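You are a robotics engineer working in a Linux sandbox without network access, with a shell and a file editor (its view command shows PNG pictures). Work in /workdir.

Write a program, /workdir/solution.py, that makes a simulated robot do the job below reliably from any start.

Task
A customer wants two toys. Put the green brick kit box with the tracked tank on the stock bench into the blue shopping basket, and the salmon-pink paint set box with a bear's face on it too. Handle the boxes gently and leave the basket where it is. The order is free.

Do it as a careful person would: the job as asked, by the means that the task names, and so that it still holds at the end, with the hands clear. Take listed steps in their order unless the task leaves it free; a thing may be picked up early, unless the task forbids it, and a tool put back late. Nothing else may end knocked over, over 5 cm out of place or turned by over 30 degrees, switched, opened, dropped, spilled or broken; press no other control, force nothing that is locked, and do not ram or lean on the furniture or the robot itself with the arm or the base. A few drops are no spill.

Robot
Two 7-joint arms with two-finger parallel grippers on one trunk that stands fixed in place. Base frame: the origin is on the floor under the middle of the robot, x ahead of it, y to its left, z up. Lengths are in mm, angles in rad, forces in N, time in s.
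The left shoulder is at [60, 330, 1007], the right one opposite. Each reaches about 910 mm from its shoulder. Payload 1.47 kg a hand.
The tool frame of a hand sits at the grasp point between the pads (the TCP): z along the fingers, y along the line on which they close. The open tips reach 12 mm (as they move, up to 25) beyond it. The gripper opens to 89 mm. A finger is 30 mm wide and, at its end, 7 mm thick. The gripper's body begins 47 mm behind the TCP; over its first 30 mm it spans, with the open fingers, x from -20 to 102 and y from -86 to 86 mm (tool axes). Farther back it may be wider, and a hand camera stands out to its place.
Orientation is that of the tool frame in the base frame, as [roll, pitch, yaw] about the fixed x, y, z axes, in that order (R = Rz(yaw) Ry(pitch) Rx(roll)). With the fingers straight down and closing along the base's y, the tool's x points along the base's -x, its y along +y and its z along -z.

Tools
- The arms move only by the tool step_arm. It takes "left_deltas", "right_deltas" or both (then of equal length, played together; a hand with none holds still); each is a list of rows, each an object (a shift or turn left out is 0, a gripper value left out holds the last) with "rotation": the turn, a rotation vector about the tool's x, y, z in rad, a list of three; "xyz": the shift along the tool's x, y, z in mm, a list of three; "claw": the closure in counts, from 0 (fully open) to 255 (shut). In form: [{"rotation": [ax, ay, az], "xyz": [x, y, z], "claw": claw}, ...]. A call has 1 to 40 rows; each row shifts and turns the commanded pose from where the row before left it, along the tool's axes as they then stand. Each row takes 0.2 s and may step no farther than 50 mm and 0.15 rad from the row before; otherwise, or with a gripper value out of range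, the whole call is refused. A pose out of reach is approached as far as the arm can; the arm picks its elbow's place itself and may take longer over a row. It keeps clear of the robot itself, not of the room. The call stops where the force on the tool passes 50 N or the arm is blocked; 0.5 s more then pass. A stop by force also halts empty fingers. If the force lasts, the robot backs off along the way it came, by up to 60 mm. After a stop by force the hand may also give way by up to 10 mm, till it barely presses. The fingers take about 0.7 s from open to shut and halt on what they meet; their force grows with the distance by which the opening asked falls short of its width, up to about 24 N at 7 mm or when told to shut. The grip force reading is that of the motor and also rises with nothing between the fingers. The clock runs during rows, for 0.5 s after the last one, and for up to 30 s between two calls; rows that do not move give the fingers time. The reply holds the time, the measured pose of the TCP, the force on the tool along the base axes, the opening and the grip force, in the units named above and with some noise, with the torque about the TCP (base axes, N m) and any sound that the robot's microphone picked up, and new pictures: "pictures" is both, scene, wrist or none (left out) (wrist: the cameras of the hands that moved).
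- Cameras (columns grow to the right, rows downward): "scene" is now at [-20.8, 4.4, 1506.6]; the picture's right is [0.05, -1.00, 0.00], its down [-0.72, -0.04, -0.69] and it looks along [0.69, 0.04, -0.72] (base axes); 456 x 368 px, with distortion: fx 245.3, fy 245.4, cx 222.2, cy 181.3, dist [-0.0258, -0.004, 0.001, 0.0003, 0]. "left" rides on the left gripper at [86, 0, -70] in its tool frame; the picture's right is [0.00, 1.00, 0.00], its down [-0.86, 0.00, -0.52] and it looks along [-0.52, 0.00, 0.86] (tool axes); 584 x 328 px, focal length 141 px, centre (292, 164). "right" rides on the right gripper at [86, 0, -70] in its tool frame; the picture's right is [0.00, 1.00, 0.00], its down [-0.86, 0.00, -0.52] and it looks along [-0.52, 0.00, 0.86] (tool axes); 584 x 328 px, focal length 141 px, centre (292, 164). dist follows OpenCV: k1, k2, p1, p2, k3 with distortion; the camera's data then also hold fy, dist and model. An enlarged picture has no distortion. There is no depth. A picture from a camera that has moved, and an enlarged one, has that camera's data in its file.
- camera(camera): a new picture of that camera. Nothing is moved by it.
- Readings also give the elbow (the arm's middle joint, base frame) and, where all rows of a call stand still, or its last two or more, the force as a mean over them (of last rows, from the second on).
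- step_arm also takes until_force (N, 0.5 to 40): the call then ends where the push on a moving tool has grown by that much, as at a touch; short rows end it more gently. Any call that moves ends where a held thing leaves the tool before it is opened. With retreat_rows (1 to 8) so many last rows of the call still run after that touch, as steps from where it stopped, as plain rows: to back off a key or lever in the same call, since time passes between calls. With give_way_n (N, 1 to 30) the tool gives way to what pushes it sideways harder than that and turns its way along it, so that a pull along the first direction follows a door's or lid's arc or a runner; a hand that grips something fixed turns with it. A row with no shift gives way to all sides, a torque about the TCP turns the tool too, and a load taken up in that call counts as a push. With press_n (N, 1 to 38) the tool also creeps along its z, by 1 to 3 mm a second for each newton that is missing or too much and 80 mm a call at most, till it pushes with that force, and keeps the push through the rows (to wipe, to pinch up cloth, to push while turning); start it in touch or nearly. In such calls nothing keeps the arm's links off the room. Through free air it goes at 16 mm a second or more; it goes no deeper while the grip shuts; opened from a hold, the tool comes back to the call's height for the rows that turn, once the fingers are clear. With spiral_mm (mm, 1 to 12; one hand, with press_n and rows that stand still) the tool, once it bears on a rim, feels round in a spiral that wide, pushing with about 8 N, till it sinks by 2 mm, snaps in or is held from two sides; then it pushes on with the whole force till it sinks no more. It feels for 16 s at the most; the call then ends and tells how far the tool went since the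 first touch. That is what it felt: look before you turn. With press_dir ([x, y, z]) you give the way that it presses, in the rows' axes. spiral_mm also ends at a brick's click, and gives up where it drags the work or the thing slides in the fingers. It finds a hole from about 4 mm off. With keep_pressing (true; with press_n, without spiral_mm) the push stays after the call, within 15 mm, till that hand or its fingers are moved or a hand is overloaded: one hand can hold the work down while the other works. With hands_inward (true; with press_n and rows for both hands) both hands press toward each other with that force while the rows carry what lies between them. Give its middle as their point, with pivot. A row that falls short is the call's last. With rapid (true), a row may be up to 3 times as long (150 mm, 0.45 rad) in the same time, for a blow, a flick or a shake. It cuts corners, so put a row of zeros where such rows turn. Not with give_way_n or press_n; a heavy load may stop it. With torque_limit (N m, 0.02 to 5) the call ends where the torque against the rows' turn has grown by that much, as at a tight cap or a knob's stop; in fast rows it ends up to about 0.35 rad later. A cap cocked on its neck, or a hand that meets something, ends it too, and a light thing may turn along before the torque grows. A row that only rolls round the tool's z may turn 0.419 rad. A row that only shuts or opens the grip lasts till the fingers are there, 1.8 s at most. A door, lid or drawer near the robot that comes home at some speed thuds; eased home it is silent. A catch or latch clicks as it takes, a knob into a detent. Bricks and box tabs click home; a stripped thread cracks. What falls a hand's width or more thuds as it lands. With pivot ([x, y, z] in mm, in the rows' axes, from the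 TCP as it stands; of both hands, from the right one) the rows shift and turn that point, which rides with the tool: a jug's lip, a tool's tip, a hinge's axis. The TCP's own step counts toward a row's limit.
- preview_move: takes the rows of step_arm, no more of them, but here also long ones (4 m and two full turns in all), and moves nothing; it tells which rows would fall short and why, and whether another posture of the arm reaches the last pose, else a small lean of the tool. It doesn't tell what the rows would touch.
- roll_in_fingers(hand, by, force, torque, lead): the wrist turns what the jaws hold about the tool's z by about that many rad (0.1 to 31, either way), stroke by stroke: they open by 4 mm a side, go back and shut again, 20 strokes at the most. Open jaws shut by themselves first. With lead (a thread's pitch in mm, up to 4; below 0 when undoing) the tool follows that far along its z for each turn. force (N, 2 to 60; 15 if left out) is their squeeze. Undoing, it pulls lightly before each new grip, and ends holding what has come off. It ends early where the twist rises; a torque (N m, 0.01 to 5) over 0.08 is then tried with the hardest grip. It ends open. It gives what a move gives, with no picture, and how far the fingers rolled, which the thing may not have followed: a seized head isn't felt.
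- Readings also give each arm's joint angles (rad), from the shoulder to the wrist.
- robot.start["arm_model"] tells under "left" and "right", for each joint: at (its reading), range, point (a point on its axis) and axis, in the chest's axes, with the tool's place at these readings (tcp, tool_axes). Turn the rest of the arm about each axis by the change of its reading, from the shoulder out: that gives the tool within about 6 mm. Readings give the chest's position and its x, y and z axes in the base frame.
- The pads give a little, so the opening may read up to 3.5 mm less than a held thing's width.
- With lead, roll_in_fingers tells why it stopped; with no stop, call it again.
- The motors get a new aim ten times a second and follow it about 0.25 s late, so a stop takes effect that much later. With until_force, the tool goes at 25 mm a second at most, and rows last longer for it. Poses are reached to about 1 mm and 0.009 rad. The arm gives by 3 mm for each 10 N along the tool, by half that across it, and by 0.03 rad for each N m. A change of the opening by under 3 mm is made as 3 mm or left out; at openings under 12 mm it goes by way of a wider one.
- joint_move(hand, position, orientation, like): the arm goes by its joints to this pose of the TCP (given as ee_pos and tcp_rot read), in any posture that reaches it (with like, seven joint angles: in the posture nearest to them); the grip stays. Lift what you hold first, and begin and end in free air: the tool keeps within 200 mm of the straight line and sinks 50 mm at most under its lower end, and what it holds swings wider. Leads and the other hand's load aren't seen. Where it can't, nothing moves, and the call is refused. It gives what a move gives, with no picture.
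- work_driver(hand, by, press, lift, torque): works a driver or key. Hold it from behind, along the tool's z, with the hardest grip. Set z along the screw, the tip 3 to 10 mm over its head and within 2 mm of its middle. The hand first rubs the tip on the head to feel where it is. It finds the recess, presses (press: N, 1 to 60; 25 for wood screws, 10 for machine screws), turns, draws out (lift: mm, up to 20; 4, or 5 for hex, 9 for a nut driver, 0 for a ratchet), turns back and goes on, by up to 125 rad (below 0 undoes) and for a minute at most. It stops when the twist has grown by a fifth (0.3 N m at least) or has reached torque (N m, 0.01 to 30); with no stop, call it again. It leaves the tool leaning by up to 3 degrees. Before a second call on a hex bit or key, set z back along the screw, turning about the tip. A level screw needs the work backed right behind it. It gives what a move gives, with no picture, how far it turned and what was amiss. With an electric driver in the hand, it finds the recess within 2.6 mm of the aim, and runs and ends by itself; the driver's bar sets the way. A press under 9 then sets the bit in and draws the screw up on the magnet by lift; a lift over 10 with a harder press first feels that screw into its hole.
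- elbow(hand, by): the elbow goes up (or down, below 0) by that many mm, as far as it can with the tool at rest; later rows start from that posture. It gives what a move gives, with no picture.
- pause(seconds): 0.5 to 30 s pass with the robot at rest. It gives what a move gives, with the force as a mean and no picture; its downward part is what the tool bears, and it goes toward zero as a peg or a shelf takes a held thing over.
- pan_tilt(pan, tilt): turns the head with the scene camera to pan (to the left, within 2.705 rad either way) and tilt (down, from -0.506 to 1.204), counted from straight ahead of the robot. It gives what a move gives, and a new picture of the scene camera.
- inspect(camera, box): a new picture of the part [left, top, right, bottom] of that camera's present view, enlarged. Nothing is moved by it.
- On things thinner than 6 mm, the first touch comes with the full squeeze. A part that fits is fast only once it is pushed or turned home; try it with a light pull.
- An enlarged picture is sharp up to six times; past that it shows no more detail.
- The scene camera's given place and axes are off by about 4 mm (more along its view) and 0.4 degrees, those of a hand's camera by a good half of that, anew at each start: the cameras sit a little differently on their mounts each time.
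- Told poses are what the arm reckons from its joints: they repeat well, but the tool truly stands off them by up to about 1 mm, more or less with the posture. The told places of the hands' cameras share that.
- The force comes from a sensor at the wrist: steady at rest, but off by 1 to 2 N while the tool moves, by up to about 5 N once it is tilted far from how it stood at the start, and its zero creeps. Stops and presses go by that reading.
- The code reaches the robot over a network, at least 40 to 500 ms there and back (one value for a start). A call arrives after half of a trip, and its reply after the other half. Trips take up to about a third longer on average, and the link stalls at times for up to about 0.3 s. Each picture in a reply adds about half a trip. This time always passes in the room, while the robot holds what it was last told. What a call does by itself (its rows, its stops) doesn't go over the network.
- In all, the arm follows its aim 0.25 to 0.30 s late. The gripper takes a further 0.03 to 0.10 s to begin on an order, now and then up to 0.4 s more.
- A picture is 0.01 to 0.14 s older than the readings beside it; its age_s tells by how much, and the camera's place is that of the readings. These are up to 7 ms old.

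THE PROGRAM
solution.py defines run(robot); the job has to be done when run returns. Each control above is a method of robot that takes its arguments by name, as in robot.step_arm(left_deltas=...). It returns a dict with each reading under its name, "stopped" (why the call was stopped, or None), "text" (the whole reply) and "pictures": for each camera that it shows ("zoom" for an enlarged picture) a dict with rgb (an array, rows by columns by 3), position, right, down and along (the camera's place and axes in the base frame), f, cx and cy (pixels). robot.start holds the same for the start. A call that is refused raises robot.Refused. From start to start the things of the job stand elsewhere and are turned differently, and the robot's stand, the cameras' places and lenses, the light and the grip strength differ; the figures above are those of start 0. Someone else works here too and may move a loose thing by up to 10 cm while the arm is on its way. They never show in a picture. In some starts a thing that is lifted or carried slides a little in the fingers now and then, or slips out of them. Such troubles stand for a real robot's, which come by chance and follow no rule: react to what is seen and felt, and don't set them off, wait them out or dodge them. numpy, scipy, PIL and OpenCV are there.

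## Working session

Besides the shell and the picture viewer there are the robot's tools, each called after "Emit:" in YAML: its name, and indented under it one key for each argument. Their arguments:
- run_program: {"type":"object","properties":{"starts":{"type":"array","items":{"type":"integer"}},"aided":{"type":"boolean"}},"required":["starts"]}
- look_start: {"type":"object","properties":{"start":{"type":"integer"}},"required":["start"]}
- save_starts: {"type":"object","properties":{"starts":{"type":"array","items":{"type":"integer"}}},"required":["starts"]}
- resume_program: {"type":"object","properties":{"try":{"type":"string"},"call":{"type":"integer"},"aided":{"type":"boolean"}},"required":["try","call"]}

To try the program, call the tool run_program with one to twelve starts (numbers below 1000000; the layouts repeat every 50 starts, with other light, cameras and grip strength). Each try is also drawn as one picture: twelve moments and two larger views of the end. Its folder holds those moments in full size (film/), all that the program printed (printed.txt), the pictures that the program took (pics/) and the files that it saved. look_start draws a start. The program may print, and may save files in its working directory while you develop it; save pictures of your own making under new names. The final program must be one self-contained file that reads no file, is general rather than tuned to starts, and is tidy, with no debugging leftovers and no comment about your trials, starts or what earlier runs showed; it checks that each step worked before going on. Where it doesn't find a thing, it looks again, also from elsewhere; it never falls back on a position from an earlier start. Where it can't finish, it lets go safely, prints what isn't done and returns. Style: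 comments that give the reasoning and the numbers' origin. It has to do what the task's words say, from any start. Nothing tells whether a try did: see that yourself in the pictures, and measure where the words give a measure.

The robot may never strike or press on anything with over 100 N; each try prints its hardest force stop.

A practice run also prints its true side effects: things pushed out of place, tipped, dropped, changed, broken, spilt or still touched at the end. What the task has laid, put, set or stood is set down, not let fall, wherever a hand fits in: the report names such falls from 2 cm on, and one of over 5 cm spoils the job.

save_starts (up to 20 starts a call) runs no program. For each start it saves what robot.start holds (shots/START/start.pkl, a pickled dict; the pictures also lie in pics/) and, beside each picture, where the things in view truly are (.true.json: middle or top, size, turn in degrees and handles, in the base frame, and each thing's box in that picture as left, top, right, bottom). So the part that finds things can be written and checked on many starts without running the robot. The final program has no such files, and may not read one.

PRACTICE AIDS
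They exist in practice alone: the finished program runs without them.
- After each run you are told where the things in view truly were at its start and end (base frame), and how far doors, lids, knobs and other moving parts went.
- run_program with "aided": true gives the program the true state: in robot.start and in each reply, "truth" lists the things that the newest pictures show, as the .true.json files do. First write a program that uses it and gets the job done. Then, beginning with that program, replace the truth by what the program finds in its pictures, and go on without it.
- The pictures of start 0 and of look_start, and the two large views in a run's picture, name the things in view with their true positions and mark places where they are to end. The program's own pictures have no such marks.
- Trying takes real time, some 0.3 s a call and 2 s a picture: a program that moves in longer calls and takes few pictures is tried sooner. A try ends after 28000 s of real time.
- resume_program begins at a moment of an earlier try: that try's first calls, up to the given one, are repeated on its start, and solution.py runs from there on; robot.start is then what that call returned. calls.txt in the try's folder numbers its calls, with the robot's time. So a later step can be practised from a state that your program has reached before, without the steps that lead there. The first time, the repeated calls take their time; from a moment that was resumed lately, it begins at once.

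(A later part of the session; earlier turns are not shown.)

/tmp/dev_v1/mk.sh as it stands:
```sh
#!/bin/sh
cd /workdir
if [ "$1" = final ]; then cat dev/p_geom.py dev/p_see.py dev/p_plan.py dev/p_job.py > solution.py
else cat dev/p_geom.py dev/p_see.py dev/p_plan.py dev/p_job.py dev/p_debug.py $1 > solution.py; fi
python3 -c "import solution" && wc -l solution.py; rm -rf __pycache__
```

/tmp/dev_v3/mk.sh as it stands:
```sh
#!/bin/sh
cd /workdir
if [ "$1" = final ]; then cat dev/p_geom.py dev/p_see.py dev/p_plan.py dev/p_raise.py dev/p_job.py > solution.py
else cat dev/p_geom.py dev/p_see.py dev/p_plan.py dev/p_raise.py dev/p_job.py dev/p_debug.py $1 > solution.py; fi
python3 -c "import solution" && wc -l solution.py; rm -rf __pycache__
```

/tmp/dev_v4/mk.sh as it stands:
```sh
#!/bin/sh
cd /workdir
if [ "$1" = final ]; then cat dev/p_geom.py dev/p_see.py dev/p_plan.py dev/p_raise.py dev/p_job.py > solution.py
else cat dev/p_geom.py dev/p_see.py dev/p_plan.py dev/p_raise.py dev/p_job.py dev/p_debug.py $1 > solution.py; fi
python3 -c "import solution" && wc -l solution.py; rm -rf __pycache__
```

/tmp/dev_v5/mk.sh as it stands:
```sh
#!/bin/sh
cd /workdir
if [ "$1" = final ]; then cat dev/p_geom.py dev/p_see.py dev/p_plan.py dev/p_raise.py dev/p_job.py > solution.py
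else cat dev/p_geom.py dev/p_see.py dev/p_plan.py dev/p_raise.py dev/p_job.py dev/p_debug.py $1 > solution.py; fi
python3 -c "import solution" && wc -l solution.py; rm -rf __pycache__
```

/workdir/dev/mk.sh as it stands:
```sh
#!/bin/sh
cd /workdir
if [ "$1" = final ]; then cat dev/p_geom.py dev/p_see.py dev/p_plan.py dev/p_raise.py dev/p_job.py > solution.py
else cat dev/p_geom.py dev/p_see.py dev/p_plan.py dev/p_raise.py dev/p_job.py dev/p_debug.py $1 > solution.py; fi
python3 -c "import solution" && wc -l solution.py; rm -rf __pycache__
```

```bash
cd /workdir && dev/mk.sh final && cp -r dev /tmp/dev_v6 && awk 'length>120{print FNR": "length}' solution.py; grep -c -i -E "truth|pickle|FITS\b" solution.py; grep -n -i -E "truth|pickle|FITS\." solution.py; sed -n '/^def pushes/,/^def best_push/p' solution.py | head -28; md5sum solution.py
```

```text
1301 solution.py
5
379:        fits.append((weight * score, fit))
def pushes(size, lengths):
    """Pushes that a slab follows: its poses on the way, the fingers' places on it for each stance, and the effort."""
    face, drift, lever, length = (grid.ravel() for grid in np.meshgrid(
        np.arange(4), [-.3, -.15, 0, .15, .3], np.linspace(-1, 1, 7), lengths))
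    depth, breadth = size[face % 2] / 2, size[1 - face % 2] / 2
    # The push may point 0.3 rad off square without slipping. It turns the slab by its
    # lever about the middle, against the friction at the ends.
    room = breadth - 55         # the fingers stand 48 to each side, and both have to be on the face
    offset = lever * room
    swing = (offset - depth * np.tan(drift)) / depth ** 2 * length
    swings = swing[:, None] * STATIONS
    chords = length[:, None] * STATIONS * np.sinc(swings / 2 / np.pi)
    heading = (face * np.pi / 2 + drift)[:, None] + swings / 2
    ways = upright(-chords * np.cos(heading), -chords * np.sin(heading), 0., swings)
    across = np.clip(offset + PUSH_ASIDE[:, None], -room, room).T
    faces = upright(0., 0., np.full(len(face), size[2]), face * np.pi / 2)
    fingers = faces[:, None] @ upright(depth[:, None], across, 0., 0 * across)
    efforts = 5 + length / 100 + 3 * np.abs(drift) + 2 * np.abs(swing)
    gentle = np.abs(swing) < .8
    return ways[gentle], fingers[gentle], efforts[gentle]


def push_costs(slab, ways, fingers, hand, obstacles, clutter):
    """The cost of each way of the slab in its best stance, and the tool's poses for it."""
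    outline = box_points(slab.size, (5, 5, 2))
    gaps = clearance(ways.place(outline), obstacles)
    costs = .3 * gap_cost(gaps[:, 1:].min(1) + np.maximum(14 - gaps[:, 0], 0))
    # Small things on the bench are in the way by the area that the slab or the fingers would sweep.
8ede5ed8a75ac81b225a67c03a1e119f  solution.py
```

Emit:
run_program:
  starts: [40,41,42,43,44,45,46,47,48,49]

```text
start 40: the program ran to its end; ended at 325 s after 102 calls; force stops 0; side effects: none; picture: runs/047_start40/film.png
truly, at the start (base frame, mm): brick kit box middle [577.0, -337.0, 900.0], turned 2.0 degrees; shopping basket middle [556.0, 48.0, 908.0], turned 160.0 degrees; craft kit box middle [597.0, 394.0, 905.0], turned 135.0 degrees; right basket handle middle [399.0, 103.0, 1021.0], turned to -0.0 degrees (shut 0.0, open 97.0)
truly, at the end (base frame, mm): brick kit box middle [537.0, 17.0, 903.0], turned -20.0 degrees; shopping basket middle [556.0, 48.0, 908.0], turned 160.0 degrees; craft kit box middle [588.0, 91.0, 908.0], turned 161.0 degrees
truly, parts that move: right basket handle turns from 0 (shut) to 97 (open) degrees: -0 at the start, -0 to -0 on the way, -0 at the end; left basket handle turns from 0 (shut) to 97 (open) degrees: -0 at the start, -0 to -0 on the way, -0 at the end; top bench drawer unit drawer slides from 0 (shut) to 475 (open) mm: 0 at the start, 0 to 0 on the way, 0 at the end
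Looking again: the brick kit box slipped out
Looking again: the paint set box slipped out

start 41: the program ran to its end; ended at 545 s after 207 calls; force stops 0; side effects: none; picture: runs/047_start41/film.png
truly, at the start (base frame, mm): brick kit box middle [538.0, -329.0, 900.0], turned 151.0 degrees; shopping basket middle [658.0, 29.0, 908.0], turned 173.0 degrees; craft kit box middle [528.0, 328.0, 905.0], turned 124.0 degrees; right basket handle middle [493.0, 48.0, 1021.0], turned to -0.0 degrees (shut 0.0, open 97.0)
truly, at the end (base frame, mm): brick kit box middle [657.0, -6.0, 903.0], turned -179.0 degrees; shopping basket middle [658.0, 29.0, 908.0], turned 173.0 degrees; craft kit box middle [603.0, 89.0, 908.0], turned 174.0 degrees
truly, parts that move: right basket handle turns from 0 (shut) to 97 (open) degrees: -0 at the start, -0 to -0 on the way, -0 at the end; left basket handle turns from 0 (shut) to 97 (open) degrees: -0 at the start, -0 to -0 on the way, -0 at the end; top bench drawer unit drawer slides from 0 (shut) to 475 (open) mm: 0 at the start, 0 to 0 on the way, 0 at the end
Looking again: the brick kit box slipped out
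Looking again: the brick kit box didn't come up
Looking again: the brick kit box slipped out
Looking again: the brick kit box didn't come up
Looking again: the paint set box didn't come up
Looking again: the paint set box slipped out
Looking again: the paint set box slipped out

start 42: the program ran to its end; ended at 203 s after 60 calls; force stops 0; side effects: none; picture: runs/047_start42/film.png
truly, at the start (base frame, mm): brick kit box middle [720.0, -256.0, 900.0], turned 26.0 degrees; shopping basket middle [650.0, 0.0, 908.0], turned 0.0 degrees; craft kit box middle [484.0, 337.0, 905.0], turned -28.0 degrees; left basket handle middle [484.0, 0.0, 1021.0], turned to -0.0 degrees (shut 0.0, open 97.0)
truly, at the end (base frame, mm): brick kit box middle [652.0, -36.0, 903.0], turned 7.0 degrees; shopping basket middle [650.0, 0.0, 908.0], turned 0.0 degrees; craft kit box middle [592.0, 52.0, 908.0], turned 0.0 degrees
truly, parts that move: left basket handle turns from 0 (shut) to 97 (open) degrees: -0 at the start, -0 to -0 on the way, -0 at the end; right basket handle turns from 0 (shut) to 97 (open) degrees: -0 at the start, -0 to -0 on the way, -0 at the end; top bench drawer unit drawer slides from 0 (shut) to 475 (open) mm: 0 at the start, 0 to 0 on the way, 0 at the end

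start 43: the program ran to its end; ended at 361 s after 110 calls; force stops 0; side effects: none; picture: runs/047_start43/film.png
truly, at the start (base frame, mm): brick kit box middle [812.0, -268.0, 900.0], turned -159.0 degrees; shopping basket middle [650.0, 0.0, 908.0], turned 0.0 degrees; craft kit box middle [652.0, 261.0, 905.0], turned 122.0 degrees; left basket handle middle [484.0, 0.0, 1021.0], turned to -0.0 degrees (shut 0.0, open 97.0); sticky hand toy middle [455.0, -470.0, 814.0], turned -90.0 degrees
truly, at the end (base frame, mm): brick kit box middle [655.0, -35.0, 903.0], turned -172.0 degrees; shopping basket middle [650.0, 0.0, 908.0], turned 0.0 degrees; craft kit box middle [441.0, 393.0, 880.0], turned -81.0 degrees
truly, parts that move: left basket handle turns from 0 (shut) to 97 (open) degrees: -0 at the start, -0 to -0 on the way, -0 at the end; right basket handle turns from 0 (shut) to 97 (open) degrees: -0 at the start, -0 to -0 on the way, -0 at the end; top bench drawer unit drawer slides from 0 (shut) to 475 (open) mm: 0 at the start, 0 to 0 on the way, 0 at the end
Looking again: the brick kit box slipped out
Looking again: the paint set box slipped out
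Looking again: the paint set box slipped out
Looking again: the paint set box can't be brought into the basket from where it is
Looking again: the paint set box can't be brought into the basket from where it is
Looking again: the paint set box can't be brought into the basket from where it is
Not done: the paint set box is not in the basket.

start 44: the program ran to its end; ended at 344 s after 124 calls; force stops 0; side effects: none; picture: runs/047_start44/film.png
truly, at the start (base frame, mm): brick kit box middle [715.0, -256.0, 900.0], turned 6.0 degrees; shopping basket middle [726.0, 12.0, 908.0], turned -173.0 degrees; craft kit box middle [578.0, 342.0, 905.0], turned 64.0 degrees; right basket handle middle [561.0, -7.0, 1021.0], turned to -0.0 degrees (shut 0.0, open 97.0)
truly, at the end (base frame, mm): brick kit box middle [732.0, -23.0, 903.0], turned 7.0 degrees; shopping basket middle [726.0, 12.0, 908.0], turned -173.0 degrees; craft kit box middle [661.0, 59.0, 908.0], turned 7.0 degrees
truly, parts that move: right basket handle turns from 0 (shut) to 97 (open) degrees: -0 at the start, -0 to -0 on the way, -0 at the end; left basket handle turns from 0 (shut) to 97 (open) degrees: -0 at the start, -0 to -0 on the way, -0 at the end; top bench drawer unit drawer slides from 0 (shut) to 475 (open) mm: 0 at the start, 0 to 0 on the way, 0 at the end
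Looking again: the paint set box slipped out
Looking again: the paint set box didn't come up
Looking again: the paint set box slipped out

start 45: the program ran to its end; ended at 324 s after 90 calls; force stops 0; side effects: none; picture: runs/047_start45/film.png
truly, at the start (base frame, mm): brick kit box middle [822.0, -303.0, 900.0], turned -154.0 degrees; shopping basket middle [808.0, -13.0, 908.0], turned 0.0 degrees; craft kit box middle [521.0, 318.0, 905.0], turned 41.0 degrees
truly, at the end (base frame, mm): brick kit box middle [804.0, -51.0, 903.0], turned -180.0 degrees; shopping basket middle [808.0, -13.0, 908.0], turned 0.0 degrees; craft kit box middle [820.0, 225.0, 880.0], turned 82.0 degrees
truly, parts that move: left basket handle turns from 0 (shut) to 97 (open) degrees: -0 at the start, -0 to -0 on the way, -0 at the end; right basket handle turns from 0 (shut) to 97 (open) degrees: -0 at the start, -0 to -0 on the way, -0 at the end; top bench drawer unit drawer slides from 0 (shut) to 475 (open) mm: 0 at the start, 0 to 0 on the way, 0 at the end
Looking again: the paint set box slipped out
Looking again: the paint set box slipped out
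Looking again: the paint set box can't be brought into the basket from where it is
Looking again: the paint set box can't be brought into the basket from where it is
Looking again: the paint set box can't be brought into the basket from where it is
Not done: the paint set box is not in the basket.

start 46: the program ran to its end; ended at 183 s after 59 calls; force stops 0; side effects: none; picture: runs/047_start46/film.png
truly, at the start (base frame, mm): brick kit box middle [511.0, -235.0, 900.0], turned -14.0 degrees; shopping basket middle [561.0, 3.0, 908.0], turned 2.0 degrees; craft kit box middle [907.0, 277.0, 905.0], turned -50.0 degrees; left basket handle middle [395.0, -2.0, 1021.0], turned to -0.0 degrees (shut 0.0, open 97.0)
truly, at the end (base frame, mm): brick kit box middle [558.0, -49.0, 903.0], turned 1.0 degrees; shopping basket middle [561.0, 3.0, 908.0], turned 2.0 degrees; craft kit box middle [620.0, 43.0, 908.0], turned 1.0 degrees
truly, parts that move: left basket handle turns from 0 (shut) to 97 (open) degrees: -0 at the start, -0 to -0 on the way, -0 at the end; right basket handle turns from 0 (shut) to 97 (open) degrees: -0 at the start, -0 to -0 on the way, -0 at the end; top bench drawer unit drawer slides from 0 (shut) to 475 (open) mm: 0 at the start, 0 to 0 on the way, 0 at the end

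start 47: the program ran to its end; ended at 191 s after 62 calls; force stops 0; side effects: none; picture: runs/047_start47/film.png
truly, at the start (base frame, mm): brick kit box middle [523.0, -349.0, 900.0], turned 172.0 degrees; shopping basket middle [751.0, 16.0, 908.0], turned 165.0 degrees; craft kit box middle [569.0, 354.0, 905.0], turned -53.0 degrees; right basket handle middle [591.0, 58.0, 1021.0], turned to -0.0 degrees (shut 0.0, open 97.0)
truly, at the end (base frame, mm): brick kit box middle [738.0, -21.0, 903.0], turned 173.0 degrees; shopping basket middle [751.0, 16.0, 908.0], turned 165.0 degrees; craft kit box middle [705.0, 82.0, 908.0], turned -15.0 degrees
truly, parts that move: right basket handle turns from 0 (shut) to 97 (open) degrees: -0 at the start, -0 to -0 on the way, -0 at the end; left basket handle turns from 0 (shut) to 97 (open) degrees: -0 at the start, -0 to -0 on the way, -0 at the end; top bench drawer unit drawer slides from 0 (shut) to 475 (open) mm: 0 at the start, 0 to 0 on the way, 0 at the end

start 48: the program ran to its end; ended at 235 s after 78 calls; force stops 0; side effects: none; picture: runs/047_start48/film.png
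truly, at the start (base frame, mm): brick kit box middle [624.0, -342.0, 900.0], turned -167.0 degrees; shopping basket middle [631.0, -111.0, 908.0], turned 0.0 degrees; craft kit box middle [615.0, 243.0, 905.0], turned 170.0 degrees; left basket handle middle [465.0, -110.0, 1021.0], turned to -0.0 degrees (shut 0.0, open 97.0)
truly, at the end (base frame, mm): brick kit box middle [631.0, -145.0, 903.0], turned 179.0 degrees; shopping basket middle [631.0, -111.0, 908.0], turned 0.0 degrees; craft kit box middle [569.0, -57.0, 908.0], turned -180.0 degrees
truly, parts that move: left basket handle turns from 0 (shut) to 97 (open) degrees: -0 at the start, -0 to -0 on the way, -0 at the end; right basket handle turns from 0 (shut) to 97 (open) degrees: -0 at the start, -0 to -0 on the way, -0 at the end; top bench drawer unit drawer slides from 0 (shut) to 475 (open) mm: 0 at the start, 0 to 0 on the way, 0 at the end
Looking again: the paint set box slipped out

start 49: the program ran to its end; ended at 200 s after 62 calls; force stops 0; side effects: none; picture: runs/047_start49/film.png
truly, at the start (base frame, mm): brick kit box middle [564.0, -402.0, 900.0], turned 5.0 degrees; shopping basket middle [505.0, -25.0, 908.0], turned 177.0 degrees; craft kit box middle [544.0, 290.0, 905.0], turned 109.0 degrees; right basket handle middle [339.0, -18.0, 1021.0], turned to -0.0 degrees (shut 0.0, open 97.0)
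truly, at the end (base frame, mm): brick kit box middle [507.0, -65.0, 903.0], turned 5.0 degrees; shopping basket middle [505.0, -25.0, 908.0], turned 177.0 degrees; craft kit box middle [481.0, 26.0, 908.0], turned 178.0 degrees
truly, parts that move: right basket handle turns from 0 (shut) to 97 (open) degrees: -0 at the start, -0 to -0 on the way, -0 at the end; left basket handle turns from 0 (shut) to 97 (open) degrees: -0 at the start, -0 to -0 on the way, -0 at the end; top bench drawer unit drawer slides from 0 (shut) to 475 (open) mm: 0 at the start, 0 to 0 on the way, 0 at the end
```

```bash
cd /workdir && ls dev runs | head -150 && wc -l dev/p_*.py && md5sum solution.py
```

```text
dev:
base.py
col.py
colstat.py
ed.py
layouts.pkl
lg.sh
logs.py
mk.sh
mont.py
p_aided.py
p_debug.py
p_geom.py
p_job.py
p_plan.py
p_raise.py
p_see.py
pr.sh
rec.sh
rect.py
summ.sh
t_agree.py
t_all.py
t_bask.py
t_edge.py
t_end.py
t_fall.py
t_falls.py
t_hand.py
t_handle.py
t_held.py
t_hover.py
t_pics.py
t_plan.py
t_prof.py
t_raise.py
t_see.py
t_show.py
t_srv.py
t_tilt.py
x_drag.py
x_drop.py
x_few.py
x_fric.py
x_lay.py
x_moved.py
x_off.py
x_pinch.py
x_prev.py

runs:
002_start1
003_start0
004_start0
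005_start0
005_start7
006_start1
006_start11
006_start7
007_start10
007_start11
007_start12
007_start13
007_start14
007_start2
007_start3
007_start4
007_start5
007_start6
007_start8
007_start9
008_start1
008_start15
008_start3
009_start50
009_start52
009_start54
009_start55
009_start56
009_start57
009_start58
009_start59
009_start60
009_start61
009_start62
009_start63
010_start8
011_start8
012_start100
012_start101
012_start102
012_start103
012_start104
012_start105
012_start106
012_start108
012_start110
012_start112
012_start113
012_start114
013_start100
013_start103
013_start106
013_start108
013_start110
013_start112
013_start115
013_start116
013_start117
013_start118
014_start112
015_start115
016_start112
017_start101
018_start116
019_start112
020_start105
021_start105
022_start112
023_start101
024_start113
025_start117
026_start115
027_start117
028_start113
029_start117
030_start8
031_start150
031_start151
031_start152
031_start153
031_start154
031_start155
031_start156
031_start157
031_start158
031_start159
031_start164
031_start166
032_start150
032_start151
032_start152
032_start159
032_start160
032_start161
032_start162
032_start166
033_start160
033_start207
033_start210
  169 dev/p_aided.py
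   55 dev/p_debug.py
  176 dev/p_geom.py
  425 dev/p_job.py
  275 dev/p_plan.py
  128 dev/p_raise.py
  297 dev/p_see.py
 1525 total
8ede5ed8a75ac81b225a67c03a1e119f  solution.py
```

```bash
cd /workdir && cat dev/p_geom.py dev/p_plan.py
```

```text
"""Puts the brick kit box and the paint set box into the shopping basket.

The program looks, takes one step, and looks again, until it sees both boxes in the
basket. A step either carries a standing box there or helps a fallen one up, so a box
that was moved or has slipped out is dealt with wherever it is found next.
"""
from collections import namedtuple
from dataclasses import dataclass, replace
from functools import reduce

import cv2
import numpy as np
from scipy.optimize import differential_evolution
from scipy.spatial.transform import Rotation

# ---------------------------------------------------------------------------
# The room and the robot (mm, rad, N)
# ---------------------------------------------------------------------------
UP = np.array([0., 0., 1.])
BENCH_Z = 800.                      # top of the stock bench

# The basket, measured in pictures taken from straight above it. Its walls
# taper, and its two yellow handles lie folded on the rim.
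FLOOR_Z = BENCH_Z + 3.
FLOOR_HALF = np.array([175., 110.])
MOUTH_HALF = np.array([208., 138.])
CORNER_RADIUS = 25.
RIM_Z = BENCH_Z + 230.              # highest point: the handles' hinges
CARRY_Z = RIM_Z + 35.               # a carried box's lowest corner: room for it to slide a little

SHOULDER = {"left": np.array([60., 330., 1007.]), "right": np.array([60., -330., 1007.])}
OTHER_HAND = {"left": "right", "right": "left"}
# From the arm model: the wrist joint lies 247 behind the TCP and 76 beside the
# tool's axis; upper arm and forearm span 649, of which the arm uses about 640.
WRIST_BACK, WRIST_ASIDE, ARM_SPAN = 247., 76., 636.
FULL_OPENING = 88.8

Toy = namedtuple("Toy", "name colour size weight")
BRICK_KIT = Toy("brick kit box", "green", (280., 60., 200.), 4.2)
PAINT_SET = Toy("paint set box", "salmon", (160., 53., 210.), 2.9)


def unit(v):
    return v / np.linalg.norm(v, axis=-1, keepdims=True)


def batches(items, size=100):
    """The items in slices, which keeps the arrays that grow from them small."""
    return [items[k:k + size] for k in range(0, len(items), size)]


def wrap(angle):
    return (angle + np.pi) % (2 * np.pi) - np.pi


def turn(rotvec):
    """Rotation matrices of rotation vectors, for any leading shape."""
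    rotvec = np.asarray(rotvec, float)
    flat = Rotation.from_rotvec(rotvec.reshape(-1, 3)).as_matrix()
    return flat.reshape(rotvec.shape[:-1] + (3, 3))


def yawed(yaw):
    return turn(np.asarray(yaw)[..., None] * UP)


FLAT = turn([np.pi / 2, 0., 0.])    # lays an upright box on its broad side
FLIP = np.diag([1., -1., -1.])      # the tool's axes with the fingers down and the camera ahead


@dataclass
class Pose:
    """A place and a turn; both may carry the same leading axes."""
    p: np.ndarray
    R: np.ndarray

    def __matmul__(self, other):
        return Pose(self.p + (self.R @ other.p[..., None])[..., 0], self.R @ other.R)

    def __getitem__(self, index):
        return Pose(self.p[index], self.R[index])

    def __len__(self):
        return len(self.p)

    def inverse(self):
        back = np.swapaxes(self.R, -1, -2)
        return Pose(-(back @ self.p[..., None])[..., 0], back)

    def place(self, points):
        return self.p[..., None, :] + points @ np.swapaxes(self.R, -1, -2)

    def local(self, points):
        return (points.reshape(-1, 3) @ self.R - self.p @ self.R).reshape(points.shape)

    def shifted(self, by):
        return Pose(self.p + by, self.R)

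    @property
    def yaw(self):
        return np.arctan2(self.R[..., 1, 0], self.R[..., 0, 0])


def upright(x, y, z, yaw):
    return Pose(np.stack(np.broadcast_arrays(x, y, z), -1).astype(float), yawed(yaw))


def pointing(yaw, tilt):
    """Tool axes with the camera toward yaw and the fingers tilted that way from straight down."""
    return yawed(yaw) @ turn(np.multiply.outer(tilt, [0., -1., 0.])) @ FLIP


def beyond_outline(points, half, radius=0.):
    """How far points lie outside a rectangle or a block with rounded corners; below 0 inside."""
    beyond = [np.abs(points[..., k]) - (extent - radius) for k, extent in enumerate(half)]
    outside = np.sqrt(sum(np.maximum(part, 0) ** 2 for part in beyond))
    return outside + np.minimum(reduce(np.maximum, beyond), 0) - radius


@dataclass
class Box:
    """A toy's box. Its frame is in the middle of the face it rests on, with z up."""
    toy: Toy
    size: np.ndarray
    pose: Pose

    def distance(self, points):
        return beyond_outline(self.pose.local(points) - UP * self.size / 2, self.size / 2)

    @property
    def corners(self):
        return self.pose.place(box_points(self.size))

    @property
    def middle(self):
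        return self.pose.p + self.pose.R[:, 2] * self.size[2] / 2

    @property
    def stands(self):
        return self.pose.R[2, 2] > np.cos(.2)       # from 0.25 rad on it would tip


@dataclass
class Basket:
    """The basket. Its frame is in the middle of its floor, with x along its length."""
    pose: Pose
    solid: bool = False     # for work beside it, where its inside is no free room

    def beyond_wall(self, points):
        """How far the points lie outside the inner wall at their own height."""
        local = self.pose.local(points)
        half = [np.interp(local[..., 2], [0, RIM_Z - FLOOR_Z], ends) for ends in zip(FLOOR_HALF, MOUTH_HALF)]
        return beyond_outline(local, half, CORNER_RADIUS)

    def holds(self, box):
        """Whether the box is down in the basket, and doesn't lie on its rim."""
        return self.beyond_wall(box.middle) < 0 and box.middle[2] < RIM_Z - 20

    def distance(self, points):
        # Wall and handle together are 19 thick; the grips on the short ends stand out by 27 more.
        beyond = self.beyond_wall(points)
        thick = np.where(np.abs(self.pose.local(points)[..., 1]) < 65, 46., 19.)
        aside = beyond - thick if self.solid else np.maximum(-beyond, beyond - thick)
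        return np.maximum(aside, points[..., 2] - RIM_Z)


def box_points(size, counts=(2, 2, 2)):
    """A grid of points through a box, in its frame; by default its corners."""
    grid = np.meshgrid(*(np.linspace(-.5, .5, n) for n in counts), indexing="ij")
    return (np.stack(grid, -1).reshape(-1, 3) + UP / 2) * size


def resting(size, xy, z, R):
    """Poses of a box turned by R, the middle of its foot over xy and its lowest corner at z."""
    lowest = (box_points(size) @ R[..., 2, :, None]).min((-1, -2))
    return Pose(np.stack(np.broadcast_arrays(xy[..., 0], xy[..., 1], z - lowest), -1), R)


# ---------------------------------------------------------------------------
# Planning
#
# A box is gripped across its thickness from above and stays upright. It rises
# in a column over its place, crosses above the rim and sinks in a column in
# the basket. With the fingers straight down an arm reaches only 690 mm, so far
# places need a tilted hand, a grip nearer the box's end, or a box that leans
# toward the robot. Each of these has a cost, as has a narrow gap; the cheapest
# plan is taken.
# ---------------------------------------------------------------------------
PICK_GAP = 24.        # the fingers come down this much wider than the box ...
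RELEASE_GAP = 12.     # ... and open by this much in the basket, where room is short
STATIONS = np.linspace(0, 1, 6)     # where a column is checked, from its foot to its top

# Shapes of a column: the box's sideways lean at the foot, and its lean and its shift toward the
# shoulder at the top. The boxes tip at 14 degrees, so from 6 they settle back upright.
SHAPES = np.array([(*np.radians([foot, top]), 0) for foot in (0, 3, 6) for top in (0, 10, 20, 30) if top >= foot]
                  + [(0, 0, shift) for shift in (50, 100, 150)])


def hand_spheres(opening):
    """Spheres (x, y, z, radius in the tool frame) that cover the hand, from pictures of it."""
    side = opening / 2
    half = [(x, side + 6, z, 8) for x in (-9, 9) for z in (-10, 13)]                # finger
    half += [(0, side + 11, -27, 12), (0, side + 25, -44, 12), (0, side / 2 + 54, -62, 12)]  # linkage
    half += [(0, 28, -72, 27), (0, 18, -125, 37)]                                   # body
    middle = [(-42, 0, -103, 25), (90, 0, -86, 25), (0, 0, -190, 45), (0, 0, -250, 55)]  # block, camera, wrist
    return np.array(half + [(x, -y, z, r) for x, y, z, r in half] + middle, float)


def grips(box):
    """The ways to hold a box: for each tilt and place along it, the holds from deep to shallow."""
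    length, _, height = box.size
    for tilt in np.radians([0, 15, 28, 38, 46, 53, 60]):
        for offset in length * np.array([0, .09, .18, .27]):
            # As deep as the hand allows, 5 mm short of its inner links (17 aside, 36 behind
            # the TCP) and of its block (58 aside, 85 behind) where that is over the box.
            deepest = 36 * np.cos(tilt) - 17 * np.sin(tilt) - 5
            if offset + 58 * np.cos(tilt) + 85 * np.sin(tilt) < length / 2 + 12:
                deepest = min(deepest, 85 * np.cos(tilt) - 58 * np.sin(tilt) - 5)
            yield [Pose(np.array([-offset, 0, height - depth]), pointing(0., tilt))
                   for depth in np.arange(deepest, -3, -10)]


def grip_cost(box, hold):
    """A shallow grip leaves little room for sliding, and the pads hold about 0.4 N m."""
    return ((31 - box.size[2] + hold.p[2]) / 16) ** 2 + (hold.p[0] * box.toy.weight / 150) ** 2


def backed_off(tool, by=75.):
    """The pose from which the fingers come onto a box: above it and back along the fingers."""
    up = np.cross(tool.R[..., 1], np.cross(UP, tool.R[..., 1]))    # upward in the plane of the box
    return tool.shifted(by * unit(unit(up) - tool.R[..., 2]))


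def column(size, spots, shapes, hand):
    """The poses of a box on its way up from upright spots; axes: spot, shape, station."""
    spots, (foot, top, shift), share = spots[:, None, None], shapes.T[..., None, None], STATIONS[:, None]
    home = unit((SHOULDER[hand] - spots.p) * [1, 1, 0])
    axis, along = np.cross(UP, home), spots.R[..., 0]
    roll_axis = along * np.sign((axis * along).sum(-1, keepdims=True))
    R = turn(roll_axis * foot * (1 - share) + axis * top * share) @ spots.R
    z = spots.p[..., 2]
    return resting(size, spots.p + home * shift * share, z + (CARRY_Z - z) * STATIONS, R)


def nearer_hand(place):
    return "left" if place[1] > 0 else "right"


def wrist_place(tool, hand):
    """Where the wrist joint is, with the arm bent toward it the short way."""
    fingers = tool.R[..., 2]
    behind = tool.p - WRIST_BACK * fingers
    home = SHOULDER[hand] - behind
    return behind + WRIST_ASIDE * unit(home - fingers * (home * fingers).sum(-1, keepdims=True))


def arm_span(tool, hand):
    return np.linalg.norm(wrist_place(tool, hand) - SHOULDER[hand], axis=-1)


def drawn_in(tool, hand):
    """The pose, moved level toward the shoulder until it is well in reach."""
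    while arm_span(tool, hand) > ARM_SPAN - 10 and np.hypot(*(tool.p - SHOULDER[hand])[:2]) > 300:
        tool = tool.shifted(5 * unit((SHOULDER[hand] - tool.p) * [1, 1, 0]))
    return tool


def forearm_points(tool, hand):
    """The wrist and two points toward the elbow, which stands up from the line to the shoulder."""
    wrist = wrist_place(tool, hand)
    rise = np.sqrt(np.maximum(649 ** 2 - arm_span(tool, hand) ** 2, 0)) / 2
    elbow = (wrist + SHOULDER[hand]) / 2 + .7 * rise[..., None] * UP
    return np.stack([wrist + share * (elbow - wrist) for share in (0, .3, .6)], -2)


def reach_cost(tool, hand):
    """Grows toward the stretched arm and toward the folded one (which spans 140)."""
    span = arm_span(tool, hand)
    cost = (np.maximum(span - 585, 0) / 35) ** 2 + (np.maximum(290 - span, 0) / 50) ** 2
    return np.where(span > ARM_SPAN, np.inf, cost)


def twist_cost(place, yaw, hand):
    """The last joint turns 175 degrees either way from the camera facing outward."""
    outward = place - SHOULDER[hand]
    twist = np.abs(wrap(yaw - np.arctan2(outward[..., 1], outward[..., 0])))
    return np.where(twist > 2.1, np.inf, .15 * twist ** 2)


def gap_cost(gap):
    """Places are known to about 4 mm; from 28 on a gap is no concern."""
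    return np.where(gap < 4, np.inf, (np.maximum(28 - gap, 0) / 9) ** 2)


def clearance(points, obstacles, radius=0.):
    return np.min([(thing.distance(points) - radius).min(-1) for thing in obstacles], 0)


def column_costs(box, spots, holds, hand, obstacles, picking):
    """The cost of each spot with each hold, and the shape of column that gives it."""
    poses = column(box.size, spots, SHAPES, hand)
    edges = box_points(box.size, (5, 2, 4))
    gap = clearance(poses.place(edges), obstacles).min(-1)
    if picking:
        # It may stand as close to its neighbour as it likes, as long as it comes no closer.
        gap = gap + np.maximum(12 - clearance(box.pose.place(edges), obstacles), 0)
    base = gap_cost(gap) + twist_cost(spots.p, spots.yaw, hand)[:, None]
    # Should a leaning box slip, it lands on its side, which over the bench is the worse.
    base += SHAPES @ ([1e4, 20, .004] if picking else [50, 6, .01])
    spheres = hand_spheres(box.size[1] + (PICK_GAP if picking else RELEASE_GAP))
    costs = np.full((len(holds),) + base.shape, np.inf)
    open_ways = np.nonzero(np.isfinite(base))
    poses, base = poses[open_ways], base[open_ways]
    for cost, hold in zip(costs, holds):
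        tool = poses @ hold
        total = base + reach_cost(tool, hand).max(-1)
        near = np.isfinite(total)
        foot = tool[near, 0]
        gap = clearance(forearm_points(foot, hand), obstacles, 55.)
        for pose in (foot, backed_off(foot, 35.)):
            gap = np.minimum(gap, clearance(pose.place(spheres[:, :3]), obstacles, spheres[:, 3]))
        total[near] += .5 * gap_cost(gap + 4)
        cost[open_ways] = total
    return costs.min(-1).T, costs.argmin(-1).T


def basket_spots(size, basket):
    """Upright poses of a box all over the basket's floor, at least 6 mm from its edge."""
    spots = []
    for yaw in np.radians(np.arange(0, 360, 7.5 if size[0] > 2 * FLOOR_HALF[1] else 15.)):
        room = FLOOR_HALF - 6 - np.abs(yawed(yaw)[:2, :2]) @ size[:2] / 2
        if room.min() > 0:
            x, y = (np.linspace(-r, r, 1 + 2 * min(int(r / 6) + 1, 6)) for r in room)
            spots += [(a, b, yaw) for a in x for b in y]
    x, y, yaw = np.array(spots).T
    return basket.pose @ upright(x, y, 0., yaw)


def footprint_gaps(a, half_a, b, half_b):
    """The gap between each rectangle a and each rectangle b, along the best separating axis."""
    apart = b.p[None, :, :2] - a.p[:, None, :2]
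    between = b.yaw[None, :] - a.yaw[:, None]
    cos, sin = np.abs(np.cos(between)), np.abs(np.sin(between))
    gaps = []
    for axes, own, other in ((a.R[:, None], half_a, half_b), (b.R[None, :], half_b, half_a)):
        for k in (0, 1):
            gaps.append(np.abs((apart * axes[..., :2, k]).sum(-1)) - own[k] - other[k] * cos - other[1 - k] * sin)
    return np.max(gaps, 0)


@dataclass
class Pick:
    hand: str
    hold: Pose          # the tool in the box's frame
    pose: Pose          # the box once gripped, its x toward the hand camera's side
    shape: int
    cost: float


@dataclass
class Place:
    pick: Pick
    pose: Pose          # the box where it is to stand
    shape: int
    cost: float         # with that of the pick


def gripped_pose(box, hold, yaw):
    """The box turned to yaw about the point where it is held."""
    flip = np.pi * (np.abs(wrap(yaw - box.pose.yaw)) > np.pi / 2)
    point = (box.pose @ upright(0., 0., 0., flip) @ hold).p
    return Pose(point - yawed(yaw) @ hold.p, yawed(yaw))


def picks_of(box, hand, obstacles):
    """For each hold that can be taken, the cheapest way to take it."""
    # Open fingers fit over a box that is askew by up to 0.4 rad and turn it as they shut.
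    # That brings a far box which stands across the arm into reach.
    askew = np.tile([0, -.2, .2, -.4, .4], 2)
    yaws = box.pose.yaw + askew + np.repeat([0, np.pi], 5)
    picks = []
    for holds in filter(None, grips(box)):
        poses = gripped_pose(box, holds[0], yaws)
        costs, shapes = column_costs(box, poses, holds, hand, obstacles, True)
        costs += 35 * np.abs(askew)[:, None] + [grip_cost(box, hold) for hold in holds]
        k, h = np.unravel_index(costs.argmin(), costs.shape)
        if np.isfinite(costs[k, h]):
            picks.append(Pick(hand, holds[h], poses[k], shapes[k, h], costs[k, h]))
    return picks


def clear_of(spots, size, other):
    """The spots that another box leaves, and what their nearness to it costs."""
    # On top of a box that has fallen over in the basket there is room too, but the floor is better.
    rises = np.arange(0., 100., 10.)
    points = spots.place(box_points(size, (9, 3, 3)))[:, None] + rises[:, None, None] * UP
    costs = gap_cost(clearance(points, [other]) - 3) + 3 * rises
    free, lowest = np.isfinite(costs).any(1), np.isfinite(costs).argmax(1)
    return spots.shifted(rises[lowest, None] * UP)[free], costs[free, lowest[free]]


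def places_of(box, picks, basket, others):
    """For each spot in the basket that one of these picks (of one hand) can serve, the cheapest way."""
    places, holds = [], [pick.hold for pick in picks]
    for spots in batches(basket_spots(box.size, basket)) if picks else []:
        spots, crowding = clear_of(spots, box.size, *others) if others else (spots, np.zeros(len(spots)))
        if len(spots):
            costs, shapes = column_costs(box, spots, holds, picks[0].hand, [basket] + others, False)
            costs += crowding[:, None] + [pick.cost for pick in picks]
            places += [Place(picks[k], spots[s], shapes[s, k], costs[s, k])
                       for s, k in enumerate(costs.argmin(1)) if np.isfinite(costs[s, k])]
    return places


def stacked(poses):
    return Pose(np.array([pose.p for pose in poses]), np.array([pose.R for pose in poses]))


def leaving_room(plans, box, next_plans, next_box):
    """Each plan's cost together with that of the best plan that it leaves for the next box."""
    next_spots = stacked([plan.pose for plan in next_plans])
    fingers = Pose(stacked([plan.pose @ plan.pick.hold for plan in next_plans]).p, next_spots.R)
    finger_half = np.array([30., (next_box.size[1] + RELEASE_GAP) / 2 + 18])
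    half, later = box.size[:2] / 2, []
    for spots in batches(stacked([plan.pose for plan in plans])):
        cost = (gap_cost(footprint_gaps(spots, half, next_spots, next_box.size[:2] / 2) - 3)
                + .5 * gap_cost(footprint_gaps(spots, half, fingers, finger_half) - 3))
        later.append((cost + [plan.cost for plan in next_plans]).min(1))
    return np.concatenate(later) + [plan.cost for plan in plans]


def plans_for(box, basket, others):
    """All ways to bring a box into the basket with the nearer hand or, failing that, the other."""
    for hand in (nearer_hand(box.middle), OTHER_HAND[nearer_hand(box.middle)]):
        plans = places_of(box, picks_of(box, hand, [basket] + others), basket, others)
        if plans:
            break
    return plans


def best_plan(box, basket, others):
    """The cheapest way for this box that leaves room for one that is still to come; None if there is none."""
    plans = plans_for(box, basket, others)
    if not plans:
        return None
    costs = np.array([plan.cost for plan in plans])
    for other in others:
        later = [] if basket.holds(other) else plans_for(other, basket, [])
        if later:
            costs = np.minimum(leaving_room(plans, box, later, other), costs + 1000)
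    return plans[costs.argmin()]
```

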